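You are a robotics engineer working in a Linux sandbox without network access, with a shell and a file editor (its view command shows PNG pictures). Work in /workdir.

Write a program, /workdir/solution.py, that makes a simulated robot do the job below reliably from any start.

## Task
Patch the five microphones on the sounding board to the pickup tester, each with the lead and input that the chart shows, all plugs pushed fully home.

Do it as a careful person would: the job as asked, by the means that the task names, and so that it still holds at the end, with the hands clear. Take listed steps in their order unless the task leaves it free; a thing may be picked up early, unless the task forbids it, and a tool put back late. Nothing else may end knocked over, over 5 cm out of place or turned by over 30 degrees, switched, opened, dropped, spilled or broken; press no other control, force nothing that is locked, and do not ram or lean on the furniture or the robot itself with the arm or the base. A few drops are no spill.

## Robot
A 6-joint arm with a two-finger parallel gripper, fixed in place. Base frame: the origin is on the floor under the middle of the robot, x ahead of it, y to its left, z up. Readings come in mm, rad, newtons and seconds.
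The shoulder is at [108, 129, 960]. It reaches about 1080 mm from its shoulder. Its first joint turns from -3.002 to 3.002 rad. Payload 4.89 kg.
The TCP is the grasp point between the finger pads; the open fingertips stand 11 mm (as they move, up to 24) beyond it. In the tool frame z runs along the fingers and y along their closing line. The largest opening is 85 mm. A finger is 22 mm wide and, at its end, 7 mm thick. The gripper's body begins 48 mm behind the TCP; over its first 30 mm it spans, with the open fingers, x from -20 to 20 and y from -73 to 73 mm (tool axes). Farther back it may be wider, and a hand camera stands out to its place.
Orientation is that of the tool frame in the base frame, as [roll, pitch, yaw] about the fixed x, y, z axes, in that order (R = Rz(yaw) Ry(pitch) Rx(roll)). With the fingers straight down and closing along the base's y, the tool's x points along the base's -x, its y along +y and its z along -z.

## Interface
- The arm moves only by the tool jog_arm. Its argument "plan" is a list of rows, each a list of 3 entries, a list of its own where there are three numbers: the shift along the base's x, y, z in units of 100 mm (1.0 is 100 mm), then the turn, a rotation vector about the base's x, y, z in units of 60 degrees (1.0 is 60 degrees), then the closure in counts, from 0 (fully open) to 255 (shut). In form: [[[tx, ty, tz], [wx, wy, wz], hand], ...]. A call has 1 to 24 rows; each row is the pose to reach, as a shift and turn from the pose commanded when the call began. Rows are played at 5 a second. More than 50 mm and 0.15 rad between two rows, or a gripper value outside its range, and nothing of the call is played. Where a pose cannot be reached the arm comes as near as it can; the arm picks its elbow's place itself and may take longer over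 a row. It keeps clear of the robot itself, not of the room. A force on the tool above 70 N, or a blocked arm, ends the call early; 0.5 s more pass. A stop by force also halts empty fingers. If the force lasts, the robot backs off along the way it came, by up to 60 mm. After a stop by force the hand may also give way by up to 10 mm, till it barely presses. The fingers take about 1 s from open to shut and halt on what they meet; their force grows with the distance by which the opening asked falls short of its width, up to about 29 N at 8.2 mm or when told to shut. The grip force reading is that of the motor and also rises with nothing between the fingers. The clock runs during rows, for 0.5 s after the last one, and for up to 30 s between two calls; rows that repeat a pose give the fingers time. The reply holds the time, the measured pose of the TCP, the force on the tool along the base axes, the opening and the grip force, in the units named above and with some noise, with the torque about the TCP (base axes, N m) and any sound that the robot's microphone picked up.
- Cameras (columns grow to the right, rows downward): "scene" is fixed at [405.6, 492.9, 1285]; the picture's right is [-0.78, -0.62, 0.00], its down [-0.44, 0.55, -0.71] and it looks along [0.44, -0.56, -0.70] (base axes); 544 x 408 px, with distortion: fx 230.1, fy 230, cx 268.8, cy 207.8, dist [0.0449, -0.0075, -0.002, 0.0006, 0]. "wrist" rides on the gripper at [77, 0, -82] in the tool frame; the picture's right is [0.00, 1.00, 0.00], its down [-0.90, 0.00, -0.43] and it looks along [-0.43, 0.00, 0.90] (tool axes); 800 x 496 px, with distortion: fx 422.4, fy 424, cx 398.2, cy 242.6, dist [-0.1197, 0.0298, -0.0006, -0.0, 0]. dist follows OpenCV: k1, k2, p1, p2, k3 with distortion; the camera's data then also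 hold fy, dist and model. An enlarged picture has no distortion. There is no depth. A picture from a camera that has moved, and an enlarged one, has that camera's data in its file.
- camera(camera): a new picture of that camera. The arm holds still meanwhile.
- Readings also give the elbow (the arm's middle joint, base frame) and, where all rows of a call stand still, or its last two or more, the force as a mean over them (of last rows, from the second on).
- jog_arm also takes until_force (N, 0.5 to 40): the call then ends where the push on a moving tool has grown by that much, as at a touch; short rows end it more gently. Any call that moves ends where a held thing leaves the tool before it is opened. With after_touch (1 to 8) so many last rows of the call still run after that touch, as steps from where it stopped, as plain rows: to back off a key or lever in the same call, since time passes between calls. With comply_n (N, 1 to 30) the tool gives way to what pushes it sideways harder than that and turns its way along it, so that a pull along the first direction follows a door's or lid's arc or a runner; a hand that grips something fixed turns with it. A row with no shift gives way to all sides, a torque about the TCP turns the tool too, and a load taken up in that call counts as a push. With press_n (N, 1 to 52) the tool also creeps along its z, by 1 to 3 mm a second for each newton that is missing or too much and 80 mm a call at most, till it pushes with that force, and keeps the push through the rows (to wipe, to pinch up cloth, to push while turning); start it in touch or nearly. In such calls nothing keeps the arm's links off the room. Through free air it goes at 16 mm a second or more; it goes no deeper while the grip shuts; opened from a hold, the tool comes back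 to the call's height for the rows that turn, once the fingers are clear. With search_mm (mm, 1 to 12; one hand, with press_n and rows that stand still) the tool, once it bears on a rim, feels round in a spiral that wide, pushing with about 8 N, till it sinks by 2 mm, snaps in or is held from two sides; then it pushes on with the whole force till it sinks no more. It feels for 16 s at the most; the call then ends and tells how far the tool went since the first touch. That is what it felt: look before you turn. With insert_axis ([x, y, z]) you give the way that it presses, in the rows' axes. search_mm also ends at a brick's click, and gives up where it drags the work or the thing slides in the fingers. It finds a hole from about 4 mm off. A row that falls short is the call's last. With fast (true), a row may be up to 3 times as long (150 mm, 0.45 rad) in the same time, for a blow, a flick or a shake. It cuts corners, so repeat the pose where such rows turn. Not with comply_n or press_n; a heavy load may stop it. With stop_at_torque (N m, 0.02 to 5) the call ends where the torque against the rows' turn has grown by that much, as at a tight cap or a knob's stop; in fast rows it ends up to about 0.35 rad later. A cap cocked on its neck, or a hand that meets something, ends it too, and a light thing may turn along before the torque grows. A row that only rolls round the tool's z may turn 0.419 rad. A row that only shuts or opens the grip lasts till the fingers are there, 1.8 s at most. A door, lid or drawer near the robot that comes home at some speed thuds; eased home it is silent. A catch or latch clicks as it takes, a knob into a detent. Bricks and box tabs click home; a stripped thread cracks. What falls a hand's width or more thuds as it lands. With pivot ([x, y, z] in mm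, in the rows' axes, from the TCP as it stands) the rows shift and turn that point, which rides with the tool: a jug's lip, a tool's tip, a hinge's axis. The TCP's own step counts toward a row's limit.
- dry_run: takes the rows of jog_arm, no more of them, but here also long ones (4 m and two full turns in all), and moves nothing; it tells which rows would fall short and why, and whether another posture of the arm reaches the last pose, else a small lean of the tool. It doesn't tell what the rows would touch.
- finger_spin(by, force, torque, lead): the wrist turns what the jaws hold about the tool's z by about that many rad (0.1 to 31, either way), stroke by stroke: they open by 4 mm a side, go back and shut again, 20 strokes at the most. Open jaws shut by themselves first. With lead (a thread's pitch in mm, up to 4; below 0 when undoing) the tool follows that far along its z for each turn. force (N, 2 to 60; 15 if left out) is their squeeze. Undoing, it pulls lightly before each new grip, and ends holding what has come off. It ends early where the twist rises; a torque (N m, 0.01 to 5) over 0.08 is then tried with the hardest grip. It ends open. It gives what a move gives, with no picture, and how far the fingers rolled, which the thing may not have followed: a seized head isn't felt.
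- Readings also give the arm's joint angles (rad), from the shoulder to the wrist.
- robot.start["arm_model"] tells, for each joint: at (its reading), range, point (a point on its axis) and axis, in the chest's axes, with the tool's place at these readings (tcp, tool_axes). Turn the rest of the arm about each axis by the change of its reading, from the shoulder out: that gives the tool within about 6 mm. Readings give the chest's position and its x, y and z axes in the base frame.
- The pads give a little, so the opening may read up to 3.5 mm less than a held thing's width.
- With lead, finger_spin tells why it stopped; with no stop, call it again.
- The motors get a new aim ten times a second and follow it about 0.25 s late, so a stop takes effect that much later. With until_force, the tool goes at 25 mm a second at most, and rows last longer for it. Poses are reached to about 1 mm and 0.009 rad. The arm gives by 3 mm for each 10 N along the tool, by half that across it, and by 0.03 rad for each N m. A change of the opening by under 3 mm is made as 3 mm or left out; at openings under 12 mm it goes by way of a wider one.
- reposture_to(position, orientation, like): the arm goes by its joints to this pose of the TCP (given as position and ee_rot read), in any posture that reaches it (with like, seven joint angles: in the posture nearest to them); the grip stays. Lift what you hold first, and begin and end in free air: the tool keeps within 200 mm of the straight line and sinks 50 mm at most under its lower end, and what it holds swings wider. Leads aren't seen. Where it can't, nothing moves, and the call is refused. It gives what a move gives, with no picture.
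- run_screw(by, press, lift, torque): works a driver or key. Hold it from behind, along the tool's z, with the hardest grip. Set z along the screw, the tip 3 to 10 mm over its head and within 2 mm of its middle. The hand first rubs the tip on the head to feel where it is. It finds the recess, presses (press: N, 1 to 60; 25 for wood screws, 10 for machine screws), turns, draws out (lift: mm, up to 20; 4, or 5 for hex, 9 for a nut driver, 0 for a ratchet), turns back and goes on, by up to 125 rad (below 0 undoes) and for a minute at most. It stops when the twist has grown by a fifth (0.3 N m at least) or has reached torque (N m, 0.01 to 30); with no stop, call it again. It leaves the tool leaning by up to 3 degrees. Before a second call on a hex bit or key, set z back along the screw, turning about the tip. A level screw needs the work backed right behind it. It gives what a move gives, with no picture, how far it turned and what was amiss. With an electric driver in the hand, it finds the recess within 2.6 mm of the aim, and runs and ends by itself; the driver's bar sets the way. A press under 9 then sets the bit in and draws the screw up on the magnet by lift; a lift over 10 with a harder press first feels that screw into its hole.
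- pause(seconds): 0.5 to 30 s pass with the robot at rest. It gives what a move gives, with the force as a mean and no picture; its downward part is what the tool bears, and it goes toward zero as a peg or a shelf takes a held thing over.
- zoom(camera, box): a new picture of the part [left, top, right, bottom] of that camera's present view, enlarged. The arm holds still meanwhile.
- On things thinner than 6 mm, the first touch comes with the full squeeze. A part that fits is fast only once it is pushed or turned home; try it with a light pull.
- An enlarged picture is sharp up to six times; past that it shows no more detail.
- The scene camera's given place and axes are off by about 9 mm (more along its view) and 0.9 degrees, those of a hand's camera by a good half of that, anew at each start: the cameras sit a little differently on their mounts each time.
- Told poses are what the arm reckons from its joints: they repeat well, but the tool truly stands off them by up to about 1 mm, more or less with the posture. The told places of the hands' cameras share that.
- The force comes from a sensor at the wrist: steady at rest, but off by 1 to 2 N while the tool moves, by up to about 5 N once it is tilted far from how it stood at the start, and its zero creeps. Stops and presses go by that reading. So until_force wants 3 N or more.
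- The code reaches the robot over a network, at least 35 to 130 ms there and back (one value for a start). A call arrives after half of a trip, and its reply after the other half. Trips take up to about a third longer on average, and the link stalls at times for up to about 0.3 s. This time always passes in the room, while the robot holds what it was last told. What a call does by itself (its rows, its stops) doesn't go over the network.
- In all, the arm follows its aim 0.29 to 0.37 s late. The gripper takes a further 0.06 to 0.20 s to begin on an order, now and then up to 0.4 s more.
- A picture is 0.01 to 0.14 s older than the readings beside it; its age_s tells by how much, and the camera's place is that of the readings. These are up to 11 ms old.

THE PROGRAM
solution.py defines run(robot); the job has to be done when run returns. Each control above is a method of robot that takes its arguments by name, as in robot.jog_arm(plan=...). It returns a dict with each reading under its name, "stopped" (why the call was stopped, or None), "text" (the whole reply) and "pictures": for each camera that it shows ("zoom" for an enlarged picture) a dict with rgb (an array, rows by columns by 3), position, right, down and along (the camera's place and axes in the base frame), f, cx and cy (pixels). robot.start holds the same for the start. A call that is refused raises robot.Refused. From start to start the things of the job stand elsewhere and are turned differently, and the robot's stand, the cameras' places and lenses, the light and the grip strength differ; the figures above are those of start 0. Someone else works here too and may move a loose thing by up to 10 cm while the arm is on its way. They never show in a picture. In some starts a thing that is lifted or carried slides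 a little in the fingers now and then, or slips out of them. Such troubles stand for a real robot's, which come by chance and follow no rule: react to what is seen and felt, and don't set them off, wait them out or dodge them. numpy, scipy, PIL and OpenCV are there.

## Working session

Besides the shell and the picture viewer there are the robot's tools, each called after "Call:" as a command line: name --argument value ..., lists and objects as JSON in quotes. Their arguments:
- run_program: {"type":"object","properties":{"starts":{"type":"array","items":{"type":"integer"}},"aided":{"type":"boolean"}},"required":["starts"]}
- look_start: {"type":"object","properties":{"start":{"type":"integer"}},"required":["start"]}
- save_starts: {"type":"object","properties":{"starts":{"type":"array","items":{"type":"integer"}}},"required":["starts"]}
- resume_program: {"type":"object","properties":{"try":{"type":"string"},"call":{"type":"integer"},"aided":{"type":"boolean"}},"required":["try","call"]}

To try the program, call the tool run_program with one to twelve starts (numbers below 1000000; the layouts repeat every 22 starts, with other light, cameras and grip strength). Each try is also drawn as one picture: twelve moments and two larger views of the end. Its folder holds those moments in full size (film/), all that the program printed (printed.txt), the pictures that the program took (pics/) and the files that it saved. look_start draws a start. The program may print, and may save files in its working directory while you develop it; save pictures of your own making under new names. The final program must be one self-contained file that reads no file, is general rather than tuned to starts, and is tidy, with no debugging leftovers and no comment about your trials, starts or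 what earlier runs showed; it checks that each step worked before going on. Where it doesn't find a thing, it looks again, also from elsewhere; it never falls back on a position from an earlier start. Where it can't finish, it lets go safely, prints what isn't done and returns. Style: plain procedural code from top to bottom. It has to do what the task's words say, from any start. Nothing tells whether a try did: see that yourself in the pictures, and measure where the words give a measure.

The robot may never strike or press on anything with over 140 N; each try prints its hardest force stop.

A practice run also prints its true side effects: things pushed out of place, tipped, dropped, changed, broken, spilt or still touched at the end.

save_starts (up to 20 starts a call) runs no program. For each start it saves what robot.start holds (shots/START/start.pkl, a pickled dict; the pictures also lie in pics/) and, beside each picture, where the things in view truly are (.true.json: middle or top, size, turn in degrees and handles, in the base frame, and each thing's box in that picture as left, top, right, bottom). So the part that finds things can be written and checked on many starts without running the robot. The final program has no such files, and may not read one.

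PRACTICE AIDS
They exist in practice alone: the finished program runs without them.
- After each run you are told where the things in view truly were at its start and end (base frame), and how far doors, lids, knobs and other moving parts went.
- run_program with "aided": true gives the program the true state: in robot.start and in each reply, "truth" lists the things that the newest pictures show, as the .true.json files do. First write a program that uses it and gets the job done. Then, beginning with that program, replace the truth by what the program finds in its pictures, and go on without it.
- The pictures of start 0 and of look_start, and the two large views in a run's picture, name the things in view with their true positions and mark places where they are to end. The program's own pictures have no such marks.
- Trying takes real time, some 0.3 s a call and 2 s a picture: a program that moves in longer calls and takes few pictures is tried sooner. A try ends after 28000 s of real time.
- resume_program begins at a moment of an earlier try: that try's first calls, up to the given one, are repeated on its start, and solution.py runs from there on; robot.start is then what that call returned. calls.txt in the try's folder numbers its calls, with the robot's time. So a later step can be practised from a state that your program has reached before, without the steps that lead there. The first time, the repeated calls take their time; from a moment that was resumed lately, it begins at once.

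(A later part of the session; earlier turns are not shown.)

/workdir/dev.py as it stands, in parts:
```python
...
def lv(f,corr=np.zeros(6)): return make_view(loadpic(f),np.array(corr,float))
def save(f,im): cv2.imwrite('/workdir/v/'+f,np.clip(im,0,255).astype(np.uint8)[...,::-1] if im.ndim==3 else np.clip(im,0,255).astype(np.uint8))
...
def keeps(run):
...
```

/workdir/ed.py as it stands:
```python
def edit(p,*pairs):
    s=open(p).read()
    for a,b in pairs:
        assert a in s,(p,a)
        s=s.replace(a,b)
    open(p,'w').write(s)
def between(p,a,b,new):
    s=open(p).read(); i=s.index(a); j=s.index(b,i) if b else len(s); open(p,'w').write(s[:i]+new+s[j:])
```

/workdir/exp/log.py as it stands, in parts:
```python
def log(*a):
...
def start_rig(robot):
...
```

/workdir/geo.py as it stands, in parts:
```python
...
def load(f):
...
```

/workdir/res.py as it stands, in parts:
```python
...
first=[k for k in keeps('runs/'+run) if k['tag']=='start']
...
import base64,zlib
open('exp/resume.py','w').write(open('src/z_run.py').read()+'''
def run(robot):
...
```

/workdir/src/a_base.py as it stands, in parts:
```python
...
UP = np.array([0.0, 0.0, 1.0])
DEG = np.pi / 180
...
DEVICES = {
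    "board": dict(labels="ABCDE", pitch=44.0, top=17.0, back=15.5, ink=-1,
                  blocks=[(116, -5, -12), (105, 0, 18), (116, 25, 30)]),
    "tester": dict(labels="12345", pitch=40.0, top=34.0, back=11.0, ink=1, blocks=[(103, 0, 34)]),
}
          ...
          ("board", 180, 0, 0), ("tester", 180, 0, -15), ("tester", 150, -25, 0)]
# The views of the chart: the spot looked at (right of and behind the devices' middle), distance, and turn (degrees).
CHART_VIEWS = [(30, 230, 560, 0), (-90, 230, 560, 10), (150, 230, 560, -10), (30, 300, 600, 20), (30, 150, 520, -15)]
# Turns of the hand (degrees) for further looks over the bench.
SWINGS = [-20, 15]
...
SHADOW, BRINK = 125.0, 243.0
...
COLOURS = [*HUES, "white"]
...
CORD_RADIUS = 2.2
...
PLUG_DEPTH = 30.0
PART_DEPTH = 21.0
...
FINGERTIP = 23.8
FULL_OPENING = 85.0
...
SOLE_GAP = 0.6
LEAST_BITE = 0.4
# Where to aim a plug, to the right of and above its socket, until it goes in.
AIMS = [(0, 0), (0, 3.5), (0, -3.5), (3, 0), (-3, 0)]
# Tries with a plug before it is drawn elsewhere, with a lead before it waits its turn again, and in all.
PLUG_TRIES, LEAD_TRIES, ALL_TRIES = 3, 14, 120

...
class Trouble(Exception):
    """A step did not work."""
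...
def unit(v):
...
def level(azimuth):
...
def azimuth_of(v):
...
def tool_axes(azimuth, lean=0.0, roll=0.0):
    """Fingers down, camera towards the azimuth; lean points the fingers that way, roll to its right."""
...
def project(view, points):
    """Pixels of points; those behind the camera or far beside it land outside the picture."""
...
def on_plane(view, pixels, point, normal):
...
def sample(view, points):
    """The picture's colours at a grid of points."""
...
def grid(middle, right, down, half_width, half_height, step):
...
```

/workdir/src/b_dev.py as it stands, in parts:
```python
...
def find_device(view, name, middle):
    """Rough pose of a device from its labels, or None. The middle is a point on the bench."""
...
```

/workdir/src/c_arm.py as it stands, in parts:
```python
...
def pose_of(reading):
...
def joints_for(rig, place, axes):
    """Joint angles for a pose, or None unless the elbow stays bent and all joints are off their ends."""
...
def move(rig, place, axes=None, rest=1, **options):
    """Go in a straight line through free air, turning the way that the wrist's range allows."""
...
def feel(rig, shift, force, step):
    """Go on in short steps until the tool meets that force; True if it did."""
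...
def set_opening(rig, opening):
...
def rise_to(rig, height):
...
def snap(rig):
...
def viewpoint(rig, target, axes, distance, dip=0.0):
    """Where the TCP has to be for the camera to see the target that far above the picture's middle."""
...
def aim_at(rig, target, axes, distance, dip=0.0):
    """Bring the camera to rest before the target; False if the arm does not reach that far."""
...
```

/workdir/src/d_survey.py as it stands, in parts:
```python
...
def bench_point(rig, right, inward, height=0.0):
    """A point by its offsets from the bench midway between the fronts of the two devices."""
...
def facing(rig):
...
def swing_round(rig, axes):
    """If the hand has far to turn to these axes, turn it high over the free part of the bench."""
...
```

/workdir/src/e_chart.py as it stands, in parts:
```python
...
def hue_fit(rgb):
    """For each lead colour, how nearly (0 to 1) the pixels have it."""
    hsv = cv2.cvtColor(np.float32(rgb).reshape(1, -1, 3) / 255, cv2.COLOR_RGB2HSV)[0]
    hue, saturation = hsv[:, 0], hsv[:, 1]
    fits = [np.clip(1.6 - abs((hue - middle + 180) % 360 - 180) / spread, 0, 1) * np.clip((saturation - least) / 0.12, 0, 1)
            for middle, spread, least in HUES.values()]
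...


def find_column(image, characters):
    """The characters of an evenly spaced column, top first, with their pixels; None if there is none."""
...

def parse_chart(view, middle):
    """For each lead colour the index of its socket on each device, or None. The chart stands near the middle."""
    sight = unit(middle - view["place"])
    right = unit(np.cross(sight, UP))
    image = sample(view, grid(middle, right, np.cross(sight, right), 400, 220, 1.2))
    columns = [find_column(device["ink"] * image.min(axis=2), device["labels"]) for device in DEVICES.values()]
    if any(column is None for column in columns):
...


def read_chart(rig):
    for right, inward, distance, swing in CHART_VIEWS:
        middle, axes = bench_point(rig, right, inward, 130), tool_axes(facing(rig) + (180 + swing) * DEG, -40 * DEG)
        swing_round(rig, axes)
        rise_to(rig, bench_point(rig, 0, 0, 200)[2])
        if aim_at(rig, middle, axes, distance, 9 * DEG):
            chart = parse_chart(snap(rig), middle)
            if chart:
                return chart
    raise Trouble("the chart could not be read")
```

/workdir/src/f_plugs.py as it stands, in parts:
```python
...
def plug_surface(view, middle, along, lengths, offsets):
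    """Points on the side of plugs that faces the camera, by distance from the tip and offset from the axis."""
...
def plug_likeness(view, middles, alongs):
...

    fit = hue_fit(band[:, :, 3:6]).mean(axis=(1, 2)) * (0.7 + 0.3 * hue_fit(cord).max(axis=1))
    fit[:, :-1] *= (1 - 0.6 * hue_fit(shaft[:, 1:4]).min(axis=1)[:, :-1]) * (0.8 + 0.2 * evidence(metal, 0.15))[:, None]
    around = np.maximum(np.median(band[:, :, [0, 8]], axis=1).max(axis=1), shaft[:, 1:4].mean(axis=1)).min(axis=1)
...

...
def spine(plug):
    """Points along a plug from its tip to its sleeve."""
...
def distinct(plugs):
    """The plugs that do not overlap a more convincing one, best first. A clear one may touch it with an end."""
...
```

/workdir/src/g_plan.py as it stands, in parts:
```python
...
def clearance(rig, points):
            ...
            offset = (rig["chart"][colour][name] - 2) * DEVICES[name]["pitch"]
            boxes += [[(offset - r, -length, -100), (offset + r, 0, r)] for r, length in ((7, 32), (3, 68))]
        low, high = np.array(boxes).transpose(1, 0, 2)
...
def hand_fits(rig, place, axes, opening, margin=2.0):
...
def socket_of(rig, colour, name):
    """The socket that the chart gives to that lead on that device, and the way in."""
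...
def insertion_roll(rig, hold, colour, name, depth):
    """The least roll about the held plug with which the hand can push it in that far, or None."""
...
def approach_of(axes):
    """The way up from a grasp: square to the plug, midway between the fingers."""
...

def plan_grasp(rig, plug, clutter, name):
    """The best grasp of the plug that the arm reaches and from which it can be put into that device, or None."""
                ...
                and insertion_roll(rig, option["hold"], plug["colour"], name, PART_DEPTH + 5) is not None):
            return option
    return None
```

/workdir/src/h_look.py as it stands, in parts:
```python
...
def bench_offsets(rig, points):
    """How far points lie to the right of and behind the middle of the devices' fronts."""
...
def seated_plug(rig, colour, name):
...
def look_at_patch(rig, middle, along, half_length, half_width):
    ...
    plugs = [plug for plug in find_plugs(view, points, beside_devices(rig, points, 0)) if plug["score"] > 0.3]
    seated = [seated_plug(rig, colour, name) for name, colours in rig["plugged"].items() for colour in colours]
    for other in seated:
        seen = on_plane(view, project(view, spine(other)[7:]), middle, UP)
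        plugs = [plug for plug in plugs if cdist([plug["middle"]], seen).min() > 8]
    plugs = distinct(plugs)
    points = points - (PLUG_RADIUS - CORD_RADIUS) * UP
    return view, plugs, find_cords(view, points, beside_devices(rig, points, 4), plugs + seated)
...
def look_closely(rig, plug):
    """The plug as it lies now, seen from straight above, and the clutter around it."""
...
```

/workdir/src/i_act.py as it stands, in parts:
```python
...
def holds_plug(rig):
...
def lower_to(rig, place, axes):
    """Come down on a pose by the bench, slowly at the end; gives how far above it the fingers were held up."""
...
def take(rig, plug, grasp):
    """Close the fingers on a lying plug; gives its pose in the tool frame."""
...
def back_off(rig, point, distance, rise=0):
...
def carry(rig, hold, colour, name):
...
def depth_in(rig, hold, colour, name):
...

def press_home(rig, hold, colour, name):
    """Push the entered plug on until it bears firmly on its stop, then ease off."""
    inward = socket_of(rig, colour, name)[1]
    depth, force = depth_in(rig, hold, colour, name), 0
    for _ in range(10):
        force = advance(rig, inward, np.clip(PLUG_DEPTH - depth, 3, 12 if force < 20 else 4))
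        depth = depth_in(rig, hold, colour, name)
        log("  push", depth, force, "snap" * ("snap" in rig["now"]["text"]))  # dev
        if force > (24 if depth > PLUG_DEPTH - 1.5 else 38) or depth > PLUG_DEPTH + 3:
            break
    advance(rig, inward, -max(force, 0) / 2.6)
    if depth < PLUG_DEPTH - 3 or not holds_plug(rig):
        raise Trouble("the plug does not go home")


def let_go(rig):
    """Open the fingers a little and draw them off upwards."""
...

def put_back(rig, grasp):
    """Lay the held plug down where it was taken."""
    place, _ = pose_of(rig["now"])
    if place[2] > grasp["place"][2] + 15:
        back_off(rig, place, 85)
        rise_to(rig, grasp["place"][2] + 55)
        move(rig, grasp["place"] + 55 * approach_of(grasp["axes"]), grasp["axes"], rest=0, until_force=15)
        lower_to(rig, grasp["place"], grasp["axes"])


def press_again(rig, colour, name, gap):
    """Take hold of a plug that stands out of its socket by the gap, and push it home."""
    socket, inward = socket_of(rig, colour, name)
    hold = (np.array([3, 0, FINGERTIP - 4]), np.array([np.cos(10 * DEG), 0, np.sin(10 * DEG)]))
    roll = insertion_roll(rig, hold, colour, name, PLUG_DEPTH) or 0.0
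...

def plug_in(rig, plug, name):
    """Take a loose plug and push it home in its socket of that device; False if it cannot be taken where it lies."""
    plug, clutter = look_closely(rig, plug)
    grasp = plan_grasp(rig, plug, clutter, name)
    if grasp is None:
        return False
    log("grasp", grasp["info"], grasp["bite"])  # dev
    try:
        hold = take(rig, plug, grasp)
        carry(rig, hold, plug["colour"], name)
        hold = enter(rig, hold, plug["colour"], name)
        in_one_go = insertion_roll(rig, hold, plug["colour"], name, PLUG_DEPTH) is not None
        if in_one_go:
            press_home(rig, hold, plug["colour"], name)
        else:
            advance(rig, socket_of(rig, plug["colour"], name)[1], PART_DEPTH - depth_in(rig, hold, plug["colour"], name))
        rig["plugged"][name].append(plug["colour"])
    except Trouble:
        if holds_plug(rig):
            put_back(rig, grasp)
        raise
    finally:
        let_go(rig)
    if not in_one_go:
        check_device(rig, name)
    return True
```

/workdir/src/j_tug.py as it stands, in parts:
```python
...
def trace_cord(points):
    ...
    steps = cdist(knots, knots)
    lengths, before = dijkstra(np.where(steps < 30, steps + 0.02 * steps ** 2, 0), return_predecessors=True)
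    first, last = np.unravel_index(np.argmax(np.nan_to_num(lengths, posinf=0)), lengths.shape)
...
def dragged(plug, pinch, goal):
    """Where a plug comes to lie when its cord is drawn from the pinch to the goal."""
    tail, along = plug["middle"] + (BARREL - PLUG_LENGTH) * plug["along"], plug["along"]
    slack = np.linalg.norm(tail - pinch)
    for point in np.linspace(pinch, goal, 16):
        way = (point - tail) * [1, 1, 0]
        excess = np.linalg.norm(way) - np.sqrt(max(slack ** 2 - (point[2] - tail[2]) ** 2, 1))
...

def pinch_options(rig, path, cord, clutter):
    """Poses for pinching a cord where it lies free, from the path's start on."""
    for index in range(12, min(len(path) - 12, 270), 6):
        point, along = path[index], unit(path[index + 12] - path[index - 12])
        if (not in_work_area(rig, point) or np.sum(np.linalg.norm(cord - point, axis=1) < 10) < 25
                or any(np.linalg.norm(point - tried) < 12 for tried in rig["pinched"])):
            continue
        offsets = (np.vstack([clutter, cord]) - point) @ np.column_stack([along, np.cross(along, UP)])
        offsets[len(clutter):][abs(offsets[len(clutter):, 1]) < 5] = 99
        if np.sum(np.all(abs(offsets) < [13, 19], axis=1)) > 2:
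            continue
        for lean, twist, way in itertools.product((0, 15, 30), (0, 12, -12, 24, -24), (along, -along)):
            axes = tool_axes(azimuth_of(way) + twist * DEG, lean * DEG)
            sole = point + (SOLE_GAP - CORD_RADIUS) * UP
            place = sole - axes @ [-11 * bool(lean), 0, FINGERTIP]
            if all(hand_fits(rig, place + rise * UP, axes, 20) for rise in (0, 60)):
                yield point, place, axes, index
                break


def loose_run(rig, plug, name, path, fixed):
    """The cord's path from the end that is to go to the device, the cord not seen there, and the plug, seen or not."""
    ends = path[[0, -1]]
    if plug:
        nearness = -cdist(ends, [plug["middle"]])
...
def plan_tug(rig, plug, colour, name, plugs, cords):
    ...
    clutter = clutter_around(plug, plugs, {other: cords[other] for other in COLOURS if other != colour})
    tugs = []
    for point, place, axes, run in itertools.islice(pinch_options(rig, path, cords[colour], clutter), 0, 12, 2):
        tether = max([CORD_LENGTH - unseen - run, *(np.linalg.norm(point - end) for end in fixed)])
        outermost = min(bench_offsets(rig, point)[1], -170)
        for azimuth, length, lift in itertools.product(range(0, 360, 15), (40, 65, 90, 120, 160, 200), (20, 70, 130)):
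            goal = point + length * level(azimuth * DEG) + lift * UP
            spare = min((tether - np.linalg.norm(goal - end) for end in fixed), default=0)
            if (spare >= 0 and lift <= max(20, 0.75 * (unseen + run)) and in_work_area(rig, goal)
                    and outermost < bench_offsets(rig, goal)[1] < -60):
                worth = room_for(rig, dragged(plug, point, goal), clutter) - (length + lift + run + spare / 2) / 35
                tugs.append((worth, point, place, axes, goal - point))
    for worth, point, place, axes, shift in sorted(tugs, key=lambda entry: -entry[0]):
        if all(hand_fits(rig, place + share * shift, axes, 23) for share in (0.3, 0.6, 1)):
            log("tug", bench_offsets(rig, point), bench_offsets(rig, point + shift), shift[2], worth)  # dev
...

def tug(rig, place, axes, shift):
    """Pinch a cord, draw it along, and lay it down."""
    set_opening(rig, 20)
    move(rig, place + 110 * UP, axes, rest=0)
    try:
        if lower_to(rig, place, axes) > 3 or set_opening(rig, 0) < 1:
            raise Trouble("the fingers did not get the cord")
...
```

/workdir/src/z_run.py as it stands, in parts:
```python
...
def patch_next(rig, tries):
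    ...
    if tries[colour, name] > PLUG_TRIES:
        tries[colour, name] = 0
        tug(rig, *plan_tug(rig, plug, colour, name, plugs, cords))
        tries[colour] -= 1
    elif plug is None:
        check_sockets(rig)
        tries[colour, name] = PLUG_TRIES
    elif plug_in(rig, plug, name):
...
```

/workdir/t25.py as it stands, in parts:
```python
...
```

View /workdir/v/a.png

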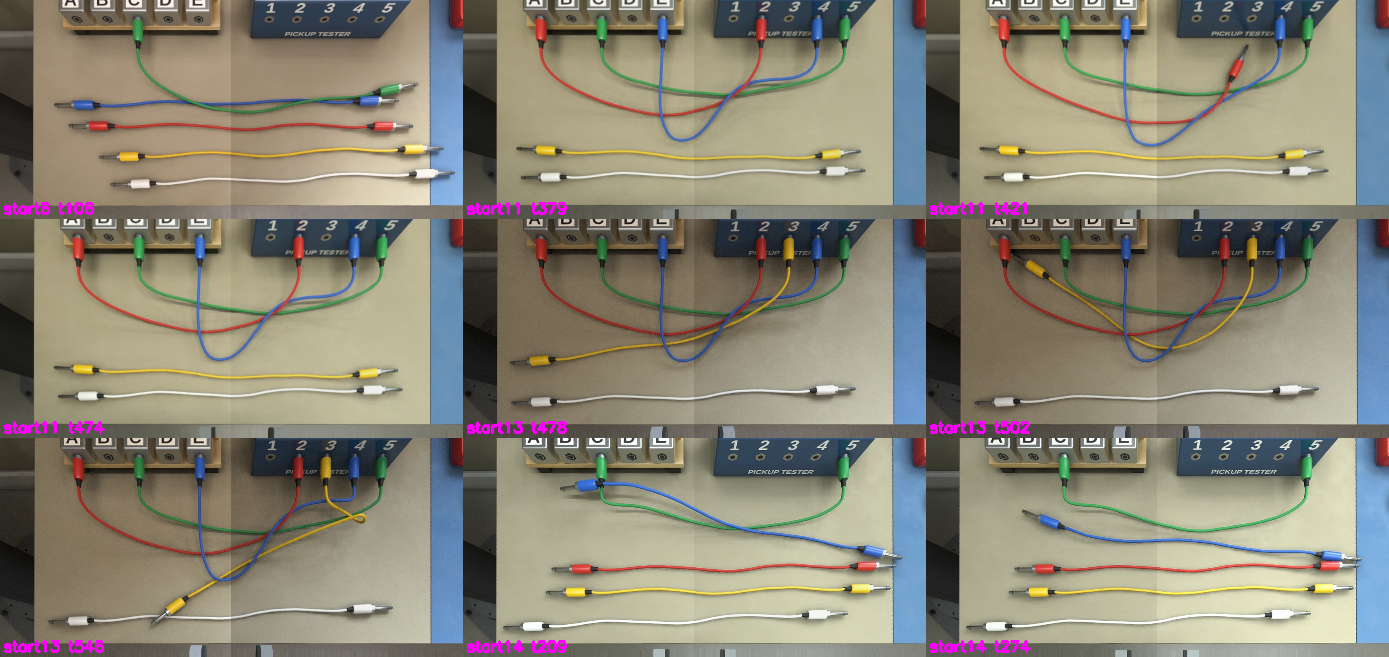

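```bash
cd /workdir && ls runs/022_start8/pics/*wrist.png | tail -6 | tr '\n' ' '; python3 mos.py v/a.png 3 1 0.55 $(ls runs/022_start8/pics/*wrist.png | tail -5)
```

```text
runs/022_start8/pics/017_wrist.png runs/022_start8/pics/019_wrist.png runs/022_start8/pics/021_wrist.png runs/022_start8/pics/024_wrist.png runs/022_start8/pics/027_wrist.png runs/022_start8/pics/030_wrist.png 
```

View /workdir/v/a.png

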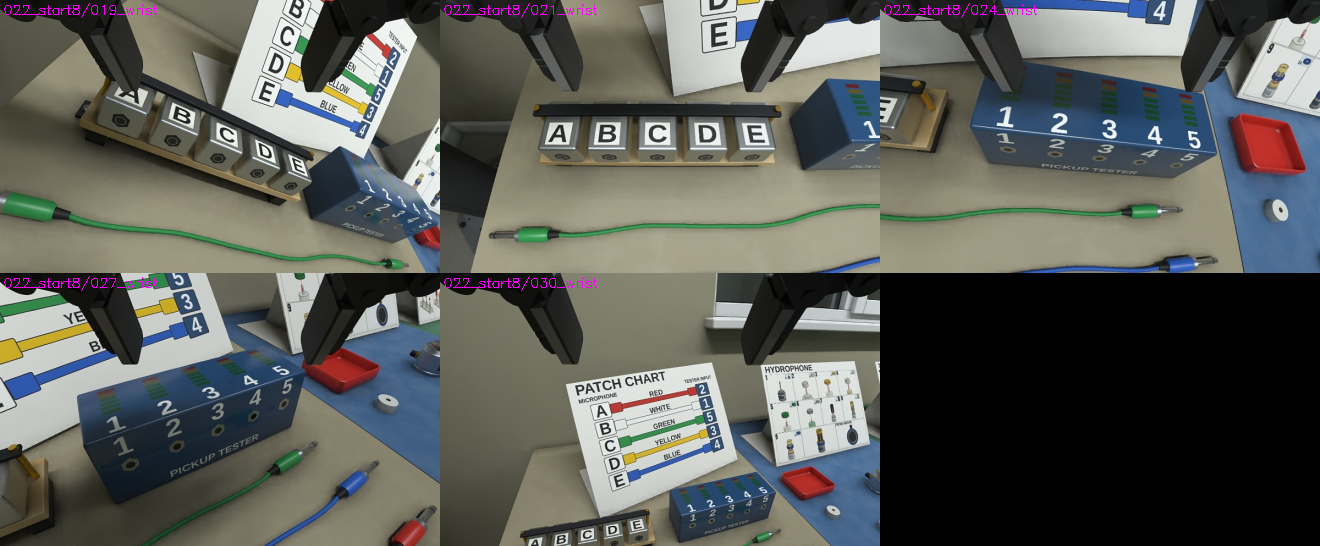

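```bash
cd /workdir && cat > t26.py <<'E'
from dev import *
import dev
st=pickle.load(open('shots/8/start.pkl','rb')); rb=type('R',(),{})(); rb.start=st; rig=start_rig(rb)
k=[k for k in keeps('runs/022_start1') if k['tag']=='held'][0]
# bench of start 8 from its own survey pictures
V=[lv(f) for f in sorted(glob.glob('runs/022_start8/pics/*wrist.png'))]
t=740*level(38*DEG)+740*UP
rig['poses']={n:find_device(V[1],n,t) for n in DEVICES}; print(rig['poses'], k['poses'])
for right, inward, distance, swing in CHART_VIEWS:
    middle, axes = bench_point(rig, right, inward, 130), tool_axes(facing(rig) + (180 + swing) * DEG, -40 * DEG)
    p=viewpoint(rig,middle,axes,distance,9*DEG); print(right,inward,p,joints_for(rig,p,axes))
    if joints_for(rig,p,axes) is not None: m=middle
view=V[-1]; sight = unit(m - view["place"]); right = unit(np.cross(sight, UP))
image = sample(view, grid(m, right, np.cross(sight, right), 400, 220, 1.2)); save('a.png',image)
for d in DEVICES.values(): print(find_column(d["ink"] * image.min(axis=2), d["labels"]))
E
python3 t26.py
```

```text
{'board': array([494.54, 373.09, 786.  ,   2.35]), 'tester': array([683.54, 563.11, 786.  ,   2.35])} {'board': array([493.37, 370.11, 786.45,   2.35]), 'tester': array([684.36, 560.62, 786.5 ,   2.35])}
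30 230 [ 700.19  400.7  1165.77] None
-90 230 [ 654.75  363.89 1165.77] None
150 230 [ 737.99  445.18 1165.77] None
30 300 [ 752.29  537.45 1187.82] None
30 150 [ 666.    316.29 1143.73] [ 0.07  0.52  0.    0.97  1.13  0.95 -2.13]
(['A', 'B', 'C', 'D', 'E'], array([[112, 221],
       [144, 230],
       [176, 239],
       [209, 248],
       [241, 257]]))
None
```

View /workdir/v/a.png

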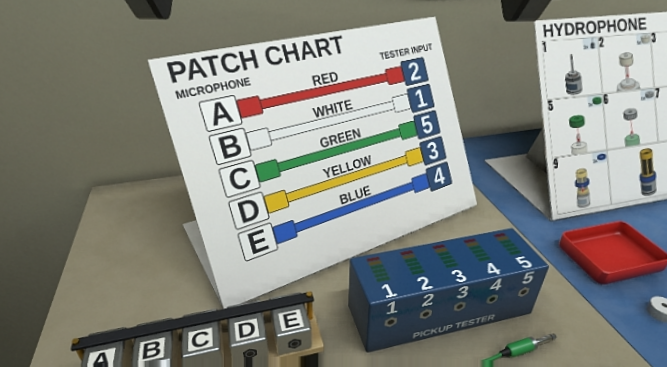

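```bash
cd /workdir && python3 - <<'E'
from ed import *
edit('src/a_base.py',
 ('''# The views of the chart: the spot looked at (right of and behind the devices' middle), distance, and turn (degrees).
CHART_VIEWS = [(30, 230, 560, 0), (-90, 230, 560, 10), (150, 230, 560, -10), (30, 300, 600, 20), (30, 150, 520, -15)]
''','''# The spots at which the chart is looked for (right of and behind the devices' middle), and how it leans and may be turned.
CHART_SPOTS = [(30, 230), (-90, 230), (150, 230), (30, 300), (30, 150)]
CHART_LEAN = 20 * DEG
CHART_TURNS = np.array([0, 12, -12, 24, -24]) * DEG
'''))
edit('src/e_chart.py',
 ('''def parse_chart(view, middle):
    """For each lead colour the index of its socket on each device, or None. The chart stands near the middle."""
    sight = unit(middle - view["place"])
    right = unit(np.cross(sight, UP))
    image = sample(view, grid(middle, right, np.cross(sight, right), 400, 220, 1.2))
''','''def parse_chart(view, middle, azimuth):
    """For each lead colour the index of its socket on each device, or None. The chart stands near the middle."""
    back = level(azimuth)
    image = sample(view, grid(middle, np.cross(back, UP), -np.cos(CHART_LEAN) * UP - np.sin(CHART_LEAN) * back, 400, 220, 1.2))
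'''),
 ('''    hue, saturation = hsv[:, 0], hsv[:, 1]
''','''    burnt_out = np.reshape(rgb, (-1, 3))[:, :2].min(axis=1) > 248
    hue, saturation = hsv[:, 0], hsv[:, 1] + np.where(burnt_out, np.clip(4 * (hsv[:, 1] - 0.17), 0, 0.3), 0)
'''),
 ('''    """For each lead colour, how nearly (0 to 1) the pixels have it."""''','''    """For each lead colour, how nearly (0 to 1) the pixels have it. A burnt-out yellow looks paler than it is."""'''))
between('src/e_chart.py','def read_chart',None,'''def read_chart(rig):
    for right, inward in CHART_SPOTS:
        middle = bench_point(rig, right, inward, 130)
        swing_round(rig, tool_axes(facing(rig) + np.pi))
        rise_to(rig, bench_point(rig, 0, 0, 200)[2])
        if any(aim_at(rig, middle, tool_axes(facing(rig) + (180 + swing) * DEG, -40 * DEG), distance, 9 * DEG)
               for swing, distance in itertools.product((0, -10, -20, -30), (560, 510, 460))):
            view = snap(rig)
            for azimuth in facing(rig) + CHART_TURNS:
                chart = parse_chart(view, middle, azimuth)
                if chart:
                    return chart
    raise Trouble("the chart could not be read")


''')
E
cat > t27.py <<'E'
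from dev import *
import dev
from multiprocessing import Pool
def one(run):
    V=sorted(glob.glob(run+'/pics/*wrist.png')); 
    rb=type('R',(),{})(); rb.start=pickle.load(open('shots/%s/start.pkl'%run.split('start')[1],'rb')); rig=start_rig(rb)
    W=[lv(f) for f in V[:3]]; t=740*level(38*DEG)+740*UP
    rig['poses']={n:find_device(W[1],n,t) for n in DEVICES}
    if any(p is None for p in rig['poses'].values()): return run,'no poses'
    reach=[next(((s,d) for s,d in itertools.product((0,-10,-20,-30),(560,510,460)) for ax in [tool_axes(facing(rig)+(180+s)*DEG,-40*DEG)] if joints_for(rig,viewpoint(rig,bench_point(rig,r,w,130),ax,d,9*DEG),ax) is not None),None) for r,w in CHART_SPOTS]
    out=[]
    for az in facing(rig)+CHART_TURNS:
        c=parse_chart(lv(V[-1]),bench_point(rig,30,230,130),az); out.append(''.join('%s%d%d'%(k[0],c[k]['board'],c[k]['tester']) for k in COLOURS) if c else '-')
    return run[5:],set(out)-{'-'},''.join('-' if o=='-' else 'x' for o in out),reach[0],sum(r is not None for r in reach)
with Pool(6) as p:
    for r in p.map(one,sorted(glob.glob('runs/022_*')+glob.glob('runs/016_*')+['runs/021_start0'])): print(*r)
E
python3 t27.py
```

```text
016_start12 {'r01y32g24b43w10'} xxxx- (0, 460) 5
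016_start16 {'r01y32g24b43w10'} xxxx- (0, 560) 5
016_start17 {'r01y32g24b43w10'} xxxxx (0, 560) 5
016_start18 {'r01y32g24b43w10'} xxxx- (0, 560) 5
016_start2 {'r01y32g24b43w10'} xxxxx (0, 510) 5
016_start21 {'r01y32g24b43w10'} xxxxx (0, 510) 5
016_start7 {'r01y32g24b43w10'} xxxxx (0, 560) 5
016_start9 {'r01y32g24b43w10'} xxxx- (0, 560) 5
021_start0 {'r01y32g24b43w10'} xx-x- (0, 560) 5
022_start1 {'r01y32g24b43w10'} xxxxx (0, 510) 5
022_start10 {'r01y32g24b43w10'} xxxxx (0, 560) 5
022_start11 {'r01y32g24b43w10'} xxxxx (0, 560) 5
022_start13 {'r01y32g24b43w10'} xxxxx (0, 560) 5
022_start14 {'r01y32g24b43w10'} xxx-x (0, 560) 5
022_start15 {'r01y32g24b43w10'} xxxxx (0, 560) 5
022_start19 {'r01y32g24b43w10'} xx-x- (0, 510) 5
022_start3 {'r01y32g24b43w10'} xxxxx (0, 560) 5
022_start4 {'r01y32g24b43w10'} xxxxx (0, 560) 5
runs/022_start5 no poses
022_start6 {'r01y32g24b43w10'} xx-x- (0, 560) 5
022_start8 {'r01y32g24b43w10'} xx-x- (0, 510) 5
```

```bash
cd /workdir && python3 - <<'E'
from ed import *
edit('src/a_base.py',('''LEAST_BITE = 0.4
''','''LEAST_BITE = 0.4
# The opening for taking a cord, and the wider ones for a plug that lies free and may be rolling.
CORD_OPENING = 16.0
WIDE_OPENINGS = [50.0, 40.0, 30.0]
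'''))
edit('src/g_plan.py',("((7, 32), (3, 68))","((7, 32), (3, 50))"),
 ('''def plan_grasp(''','''def widened(rig, grasp, clutter):
    """The same grasp with the fingers as far apart as there is room for."""
    place, axes = grasp["place"], grasp["axes"]
    x, y, _ = ((clutter - place - FINGERTIP * axes[:, 2]) @ axes).T
    for opening in WIDE_OPENINGS:
        if (abs(axes[2, 1]) < 0.01 and np.sum((abs(x) < 14) & (abs(y) < opening / 2 + 9)) < 3
                and all(hand_fits(rig, place + rise * approach_of(axes), axes, opening) for rise in (0, 30, 60))):
            return dict(grasp, opening=opening)
    return grasp


def plan_grasp('''),
 ("            return option\n","            return widened(rig, option, clutter)\n"))
edit('src/h_look.py',
 ('''    seated = [seated_plug(rig, colour, name) for name, colours in rig["plugged"].items() for colour in colours]
    for other in seated:
        seen = on_plane(view, project(view, spine(other)[7:]), middle, UP)
        plugs = [plug for plug in plugs if cdist([plug["middle"]], seen).min() > 8]
    plugs = distinct(plugs)
''','''    seated = [seated_plug(rig, colour, name) for name, colours in rig["plugged"].items() for colour in colours]
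    for other in seated + [seated_plug(rig, plug["colour"], name) for plug in plugs for name in DEVICES]:
        seen = on_plane(view, project(view, spine(other)[7:]), middle, UP)
        plugs = [plug for plug in plugs if cdist([plug["middle"]], seen).min() > 8 or plug["along"] @ other["along"] < 0.8]
    plugs = distinct(plugs)
'''))
between('src/i_act.py','def press_home','def let_go','''def press_home(rig, hold, colour, name):
    """Push the entered plug on until it bears firmly on its stop, then ease off; True if it was felt to."""
    inward = socket_of(rig, colour, name)[1]
    depth, force, firm = depth_in(rig, hold, colour, name), 0, 24
    for _ in range(10):
        force = advance(rig, inward, np.clip(PLUG_DEPTH - depth, 3, 12 if force < 20 else 4))
        depth = depth_in(rig, hold, colour, name)
        firm = 16 if "snap" in rig["now"]["text"] else firm
        log("  push", depth, force, "snap" * ("snap" in rig["now"]["text"]))  # dev
        if force > (firm if depth > PLUG_DEPTH - 1.5 else 38) or depth > PLUG_DEPTH + 2.5:
            break
    advance(rig, inward, -max(force, 0) / 2.6)
    return force > firm and abs(depth - PLUG_DEPTH) < 2


''')
between('src/i_act.py','def plug_in',None,'''def plug_in(rig, plug, name):
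    """Take a loose plug and push it home in its socket of that device; False if it cannot be taken where it lies."""
    colour = plug["colour"]
    plug, clutter = look_closely(rig, plug)
    grasp = plan_grasp(rig, plug, clutter, name)
    if grasp is None:
        return False
    log("grasp", grasp["info"], grasp["opening"], grasp["bite"])  # dev
    try:
        hold = take(rig, plug, grasp)
        carry(rig, hold, colour, name)
        hold = enter(rig, hold, colour, name)
    except Trouble:
        put_back(rig, grasp)
        raise
    rig["plugged"][name].append(colour)
    if insertion_roll(rig, hold, colour, name, PLUG_DEPTH) is None:
        advance(rig, socket_of(rig, colour, name)[1], PART_DEPTH - depth_in(rig, hold, colour, name))
        home = False
    else:
        home = press_home(rig, hold, colour, name)
    let_go(rig)
    if not home:
        check_device(rig, name)
    if colour not in rig["plugged"][name]:
        raise Trouble("the plug has not stayed in its socket")
    return True


''')
between('src/i_act.py','def put_back','def press_again','''def put_back(rig, grasp):
    """Lay the plug, if it is still held, down where it was taken, and let go."""
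    place, _ = pose_of(rig["now"])
    try:
        if holds_plug(rig) and place[2] > grasp["place"][2] + 15:
            back_off(rig, place, 85)
            rise_to(rig, grasp["place"][2] + 55)
            move(rig, grasp["place"] + 55 * approach_of(grasp["axes"]), grasp["axes"], rest=0, until_force=15)
            lower_to(rig, grasp["place"], grasp["axes"])
    finally:
        let_go(rig)


''')
between('src/j_tug.py','def pinch_options','def loose_run','''def pinch_options(rig, path, cord, clutter):
    """Poses for pinching a cord, with their drawback: the freest spots near the path's start come first."""
    spots = []
    for index in range(8, min(len(path) - 8, 270), 4):
        point, along = path[index], unit(path[index + 8] - path[index - 8])
        if in_work_area(rig, point) and np.sum(np.linalg.norm(cord - point, axis=1) < 10) >= 25:
            offsets = (np.vstack([clutter, cord]) - point) @ np.column_stack([along, np.cross(along, UP)])
            offsets[len(clutter):][abs(offsets[len(clutter):, 1]) < 5] = 99
            crowd = np.sum(np.all(abs(offsets) < [13, CORD_OPENING / 2 + 9], axis=1))
            spots.append((10 * (crowd > 2) + crowd / 8 + index / 35, index, along))
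    taken = list(rig["pinched"])
    for drawback, index, along in sorted(spots, key=lambda spot: spot[0]):
        if any(np.linalg.norm(path[index] - point) < 11 for point in taken):
            continue
        for lean, twist, way in itertools.product((0, 15, 30), (0, 12, -12, 24, -24), (along, -along)):
            axes = tool_axes(azimuth_of(way) + twist * DEG, lean * DEG)
            place = path[index] + (SOLE_GAP - CORD_RADIUS) * UP - axes @ [-11 * bool(lean), 0, FINGERTIP]
            if all(hand_fits(rig, place + rise * UP, axes, CORD_OPENING) for rise in (0, 30, 60)):
                taken.append(path[index])
                yield index, place, axes, drawback
                break


''')
edit('src/j_tug.py',
 ('''    tugs = []
    for point, place, axes, run in itertools.islice(pinch_options(rig, path, cords[colour], clutter), 0, 12, 2):
''','''    others_loose = any(other["colour"] != colour for other in plugs)
    tugs = []
    for run, place, axes, drawback in itertools.islice(pinch_options(rig, path, cords[colour], clutter), 7):
        point = path[run]
'''),
 ("min(bench_offsets(rig, point)[1], -170)","min(bench_offsets(rig, point)[1], -170 if others_loose else -215)"),
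 ("- (length + lift + run + spare / 2) / 35","- (length + lift + spare / 2) / 35 - drawback"),
 ('''    set_opening(rig, 20)
''','''    set_opening(rig, CORD_OPENING)
'''),
 ("if lower_to(rig, place, axes) > 3 or","if lower_to(rig, place, axes) > 6 or"))
edit('src/z_run.py',('''        tries[colour, name] = 0
        tug(rig, *plan_tug(rig, plug, colour, name, plugs, cords))
        tries[colour] -= 1
''','''        tries[colour, name] = 0
        tug(rig, *plan_tug(rig, plug, colour, name, plugs, cords))
        tries[colour] -= 1
        for device in DEVICES:
            tries[colour, device] = 0
'''))
E
python3 t25.py 022_start15 427 549 601; python3 res.py 022_start15 767 30
```

```text
427 75 w(230,-244,-90)0.51 y(229,-187,-103)0.43 w(256,-260,-106)0.29 w(229,-244,76)0.26 w(229,-244,76)0.26
549 75 y(227,-187,-105)0.44
601 230 w(-196,6,4)0.59 r(-244,6,-2)0.58 b(-53,6,-3)0.57 g(-148,6,0)0.53 g(-148,6,-2)0.52
601 230 w(60,7,-4)0.56 r(102,6,1)0.52 g(237,5,-8)0.51 b(190,6,-2)0.51 y(248,-154,-115)0.29 r(355,30,12)0.23 r(358,25,40)0.21
['402', '767.2', 's', 'jog_arm']
```

Call:
resume_program --try "022_start15" --call 402

```text
start 15: the program ran to its end; ended at 1508 s after 512 calls; force stops 2, the hardest at 79 N; side effects: none; picture: runs/023_start15/film.png
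truly, at the start (base frame, mm): red patch lead middle [584.0, 470.0, 743.0]; red jack plug middle [417.0, 302.0, 747.0], turned -49.0 degrees; red jack plug middle [752.0, 636.0, 747.0], turned -49.0 degrees; white patch lead middle [656.0, 407.0, 743.0]; white jack plug middle [489.0, 239.0, 747.0], turned -49.0 degrees; white jack plug middle [824.0, 573.0, 747.0], turned -49.0 degrees; green patch lead middle [545.0, 533.0, 743.0]; green jack plug middle [379.0, 364.0, 747.0], turned -49.0 degrees; green jack plug middle [712.0, 700.0, 747.0], turned -48.0 degrees; yellow patch lead middle [623.0, 453.0, 743.0]; yellow jack plug middle [461.0, 280.0, 747.0], turned -47.0 degrees; yellow jack plug middle [785.0, 625.0, 747.0], turned -47.0 degrees; blue patch lead middle [558.0, 496.0, 743.0]; blue jack plug middle [391.0, 328.0, 747.0], turned -49.0 degrees; blue jack plug middle [726.0, 662.0, 747.0], turned -49.0 degrees
truly, at the end (base frame, mm): red patch lead middle [513.0, 470.0, 765.0]; red jack plug middle [329.0, 410.0, 786.0], turned -147.0 degrees; red jack plug middle [553.0, 635.0, 786.0], turned 44.0 degrees; white patch lead middle [534.0, 456.0, 765.0]; white jack plug middle [360.0, 441.0, 786.0], turned 46.0 degrees; white jack plug middle [525.0, 606.0, 786.0], turned -5.0 degrees; green patch lead middle [566.0, 539.0, 764.0]; green jack plug middle [391.0, 472.0, 786.0], turned 46.0 degrees; green jack plug middle [638.0, 719.0, 786.0], turned -132.0 degrees; yellow patch lead middle [560.0, 530.0, 758.0]; yellow jack plug middle [371.0, 547.0, 747.0], turned 60.0 degrees; yellow jack plug middle [581.0, 663.0, 786.0], turned 44.0 degrees; blue patch lead middle [585.0, 521.0, 766.0]; blue jack plug middle [453.0, 534.0, 786.0], turned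 46.0 degrees; blue jack plug middle [610.0, 691.0, 786.0], turned 32.0 degrees; piezo ring middle [784.0, 821.0, 747.0], turned 45.0 degrees
trying again: the arm was stopped: stopped in row 1: the force on the tool changed by as much as was asked; the commanded pose now lies on the row's line, as far along as the tool got
trying again: the arm was stopped: stopped in row 2: the force on the tool changed by as much as was asked; the commanded pose now lies on the row's line, as far along as the tool got
trying again: the arm was stopped: stopped in row 2: the force on the tool changed by as much as was asked; the commanded pose now lies on the row's line, as far along as the tool got
trying again: the arm was stopped: stopped in row 6: the force on the tool passed its limit at 79 N (the readings are from after the stop); the commanded pose is now the measured one
trying again: the arm was stopped: stopped in row 8: the force on the tool passed its limit at 78 N (the readings are from after the stop); the commanded pose is now the measured one
the green plug stands 1.7 mm out of the board
trying again: the arm was stopped: stopped in row 1: the force on the tool changed by as much as was asked; the commanded pose now lies on the row's line, as far along as the tool got
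trying again: the arm was stopped: stopped in row 1: the force on the tool changed by as much as was asked; the commanded pose now lies on the row's line, as far along as the tool got
the blue plug stands 1.3 mm out of the board
trying again: the fingers did not get the cord
trying again: the fingers did not get the cord
trying again: the fingers did not get the cord
trying again: the fingers did not get the cord
trying again: the fingers did not get the cord
trying again: the arm was stopped: stopped in row 1: the force on the tool changed by as much as was asked; the commanded pose now lies on the row's line, as far along as the tool got
trying again: the arm was stopped: stopped in row 1: the force on the tool changed by as much as was asked; the commanded pose now lies on the row's line, as far along as the tool got
False [('yellow', 'board')]
```

```bash
cd /workdir && grep -v "^socket\|^  push\|^hides" runs/023_start15/log.txt | cut -c1-150 | head -40; python3 - <<'E'
from dev import *
k=[k for k in keeps('runs/022_start15') if k['tag']=='patch' and abs(k['now']['time']-601)<1][1]
m=bench_point(k,248,-154,7); a=level(facing(k)-115*DEG)
b=sample(k['view'],plug_surface(k['view'],m,a,[37,47,58],[-8,-6,-4,0,4,6,8])); print(b.round().astype(int).tolist()); print(hue_fit(b)[...,1])
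E
```

```text
seen
== yellow board 0 774.4
seen
== yellow board 3 788.4
tug [3.7, -87.7] [3.5, -127.7] 20.0 -30.2
down 0.5 [-0.5, -0.1, 0.6]
drawn 2.9 [-4.0, 1.6, 0.2]
seen
== yellow board 0 824.4
seen
== yellow board 3 838.5
tug [-50.5, -59.5] [62.0, -173.3] 70.0 -14.5
down 0.6 [0.2, -0.2, 1.6]
TROUBLE the arm was stopped: stopped in row 1: the force on the tool changed by as much as was asked; the commanded pose now lies on the row's line, a
seen
== yellow board 0 876.8
seen
== yellow board 3 890.8
tug [-48.7, -78.2] [63.8, -191.9] 70.0 -23.5
down 0.6 [-0.1, 0.0, 1.1]
TROUBLE the arm was stopped: stopped in row 2: the force on the tool changed by as much as was asked; the commanded pose now lies on the row's line, a
seen
== yellow board 0 930.9
seen
== yellow board 3 945.4
tug [-11.9, -149.0] [33.6, -71.3] 20.0 9.9
down 0.6 [0.1, -0.1, 0.1]
drawn 2.5 [-1.2, -1.3, 0.1]
seen
== yellow board 0 980.2
seen
== yellow board 3 994.2
tug [-42.1, -69.3] [37.1, -208.4] 70.0 -19.8
down 0.6 [-0.2, 0.4, 1.6]
TROUBLE the arm was stopped: stopped in row 2: the force on the tool changed by as much as was asked; the commanded pose now lies on the row's line, a
TROUBLE the arm was stopped: stopped in row 6: the force on the tool passed its limit at 79 N (the readings are from after the stop); the commanded po
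TROUBLE the arm was stopped: stopped in row 8: the force on the tool passed its limit at 78 N (the readings are from after the stop); the commanded po
seen
== yellow board 0 1036.2
down -0.6 [-0.7, 0.1, 0.4]
[[[223, 216, 180], [247, 245, 181], [247, 246, 176], [247, 229, 99], [216, 172, 35], [178, 146, 60], [107, 96, 74]], [[223, 217, 175], [247, 246, 196], [248, 247, 193], [245, 225, 95], [214, 168, 30], [167, 136, 55], [96, 87, 68]], [[230, 224, 171], [250, 249, 216], [246, 246, 202], [243, 219, 92], [211, 166, 32], [151, 124, 55], [89, 81, 64]]]
[[0. 0. 0. 1. 1. 1. 0.]
 [0. 0. 0. 1. 1. 1. 0.]
 [0. 0. 0. 1. 1. 1. 0.]]
```

```bash
cd /workdir && python3 ov2.py 023_start15:770:1100; awk '$2>994 && $2<1032' runs/023_start15/calls.txt | tr '\n' ';'; grep -v "^socket\|^  push\|^hides\|^seen\|^==" runs/023_start15/log.txt | cut -c1-70 | tail -n +22 | grep "^tug\|^drawn\|^down" | tr '\n' ';'
```

```text
5
564 994.2 s jog_arm;565 994.2 s zoom;566 994.5 s zoom;567 996.7 s jog_arm;568 999.6 s jog_arm;569 1002.3 s jog_arm;570 1003.3 s jog_arm;571 1005.8 s jog_arm;572 1009.6 s jog_arm;573 1011.3 s jog_arm;574 1012.7 s jog_arm;575 1016.4 s jog_arm;576 1018.0 s jog_arm;577 1019.1 s jog_arm;578 1019.9 s jog_arm;579 1020.8 s jog_arm;580 1022.4 s jog_arm;581 1025.2 s jog_arm;582 1028.7 s jog_arm;583 1030.9 s jog_arm;584 1031.0 s zoom;585 1031.3 s zoom;down 4.4 [-1.6, -0.5, 1.9];tug [-33.9, -133.7] [159.0, -186.5] 130.0 -73.4;down 5.6 [-0.8, 0.1, 2.1];down 5.1 [-0.7, 0.1, 3.4];down -0.4 [-0.3, 0.1, 0.6];tug [-17.8, -136.8] [137.0, -96.2] 20.0 -15.4;down 8.0 [-0.9, 0.3, 1.7];down 7.7 [-0.6, 0.7, 2.7];tug [88.1, -102.5] [174.9, -126.3] 20.0 -6.9;down 7.9 [-0.3, 0.3, 3.0];down 7.6 [0.2, 0.6, 3.5];tug [-45.5, -118.0] [147.4, -170.8] 70.0 -33.4;down 9.1 [-0.9, 0.8, 3.0];down 7.8 [-1.5, 0.3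, 3.5];tug [-48.6, -102.7] [105.7, -145.0] 20.0 -37.1;down 8.8 [-0.6, 0.3, 2.2];down 8.3 [-1.4, 0.5, 3.3];tug [38.0, -119.9] [192.3, -162.2] 70.0 -67.5;down 12.7 [-2.0, 2.2, 2.9];down 10.6 [-1.9, 2.6, 2.9];tug [7.0, -118.0] [145.2, -198.7] 70.0 -64.4;down 4.1 [-0.4, 0.1, 1.3];down 4.1 [-0.4, 0.5, 1.2];tug [91.1, -118.4] [119.2, -146.9] 20.0 9.6;down 0.6 [-0.3, -0.3, 2.0];
```

View /workdir/v/a.png

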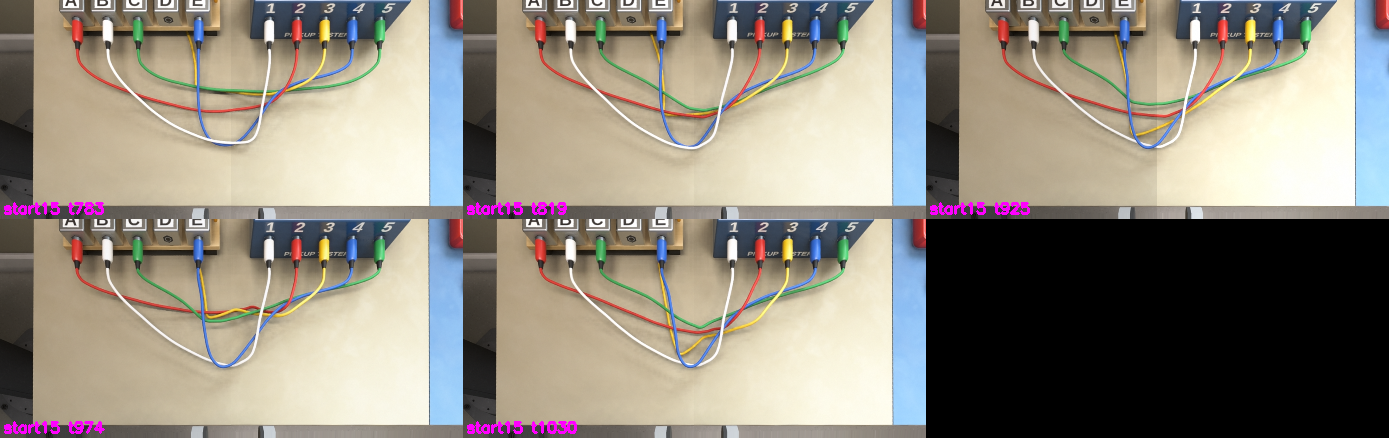

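```bash
cd /workdir && python3 - <<'E'
from ed import *
edit('src/e_chart.py',("min(axis=1) > 248","min(axis=1) > 235"))
edit('src/f_plugs.py',('''    fit = hue_fit(band[:, :, 3:6]).mean(axis=(1, 2)) * (0.7 + 0.3 * hue_fit(cord).max(axis=1))
''','''    stripes = hue_fit(band[:, :, 3:6]).mean(axis=1)
    fit = np.column_stack([np.sort(stripes[..., :-1], axis=1)[:, 1:].mean(axis=1), stripes[..., -1].mean(axis=1)])
    fit *= 0.7 + 0.3 * hue_fit(cord).max(axis=1)
'''))
edit('src/j_tug.py',("np.where(steps < 30,","np.where(steps < 50,"),
 ('''    """Where a plug comes to lie when its cord is drawn from the pinch to the goal."""''','''    """Where a plug comes to lie when its cord is lifted at the pinch and then drawn to the goal."""'''),
 ("    for point in np.linspace(pinch, goal, 16):\n","    for point in np.linspace(np.append(pinch[:2], goal[2]), goal, 12):\n"),
 ('''    others_loose = any(''','''    hanging = clutter[bench_offsets(rig, clutter)[1] > -SHADOW, :2]
    others_loose = any('''),
 ('''            spare = min((tether - np.linalg.norm(goal - end) for end in fixed), default=0)
            if (spare >= 0 and lift <= max(20, 0.75 * (unseen + run)) and in_work_area(rig, goal)
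                    and outermost < bench_offsets(rig, goal)[1] < -60):
''','''            spare = min((tether - np.linalg.norm(goal - end) for end in fixed), default=0)
            least_lift = 70 if cdist(np.linspace(point, goal, 12)[1:, :2], hanging).min(initial=99) < 15 else 20
            if (spare >= 0 and least_lift <= lift <= max(least_lift, 0.75 * (unseen + run)) and in_work_area(rig, goal)
                    and outermost < bench_offsets(rig, goal)[1] < -60):
'''),
 ('''        if all(hand_fits(rig, place + share * shift, axes, 23) for share in (0.3, 0.6, 1)):''',
  '''        if all(hand_fits(rig, place + shift * [share, share, 1], axes, 23) for share in (0, 0.3, 0.6, 1)):'''))
between('src/j_tug.py','def tug(',None,'''def come_clear(rig):
    """Rise well above the cords. If one has caught on the hand, work the fingers until it drops off."""
    for opening in (60, CORD_OPENING, FULL_OPENING, CORD_OPENING):
        rise = bench_point(rig, 0, 0, 280)[2] - pose_of(rig["now"])[0][2]
        if not feel(rig, rise * UP, 12, 20):
            return
        log("caught", rise)  # dev
        feel(rig, -40 * UP, 12, 20)
        set_opening(rig, opening)


def tug(rig, place, axes, shift):
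    """Pinch a cord, lift it, draw it along as far as it comes easily, and lay it down."""
    set_opening(rig, CORD_OPENING)
    move(rig, place + 110 * UP, axes, rest=0)
    try:
        if lower_to(rig, place, axes) > 6 or set_opening(rig, 0) < 1:
            raise Trouble("the fingers did not get the cord")
        for leg in (shift[2] * UP, shift - shift[2] * UP):
            if feel(rig, leg, 6, 10):
                feel(rig, -15 * unit(leg), 15, 5)
            log("drawn", rig["now"]["width"], pose_of(rig["now"])[0] - place, rig["now"]["ft_force"])  # dev
        feel(rig, min(place[2] + 8 - pose_of(rig["now"])[0][2], -1) * UP, 4, 2.0)
    finally:
        set_opening(rig, 23)
        come_clear(rig)


''')
E
python3 t25.py 022_start15 427 549 601 | cut -c1-200; python3 res.py 022_start15 422 30
```

```text
427 75 w(230,-244,-90)0.51 y(231,-188,-106)0.45 w(256,-260,-106)0.29 w(229,-244,76)0.26 w(229,-244,76)0.26
549 75 y(227,-187,-109)0.46
601 230 w(-196,6,4)0.59 r(-244,6,-2)0.58 b(-53,6,-3)0.57 g(-148,6,0)0.53 g(-148,6,-2)0.52
601 230 w(60,7,-4)0.56 r(102,6,1)0.52 g(237,5,-8)0.51 b(190,6,-2)0.51 y(248,-154,-115)0.44 r(367,15,-92)0.24 r(355,30,14)0.23 r(357,25,39)0.21
['211', '422.7', 's', 'jog_arm']
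```

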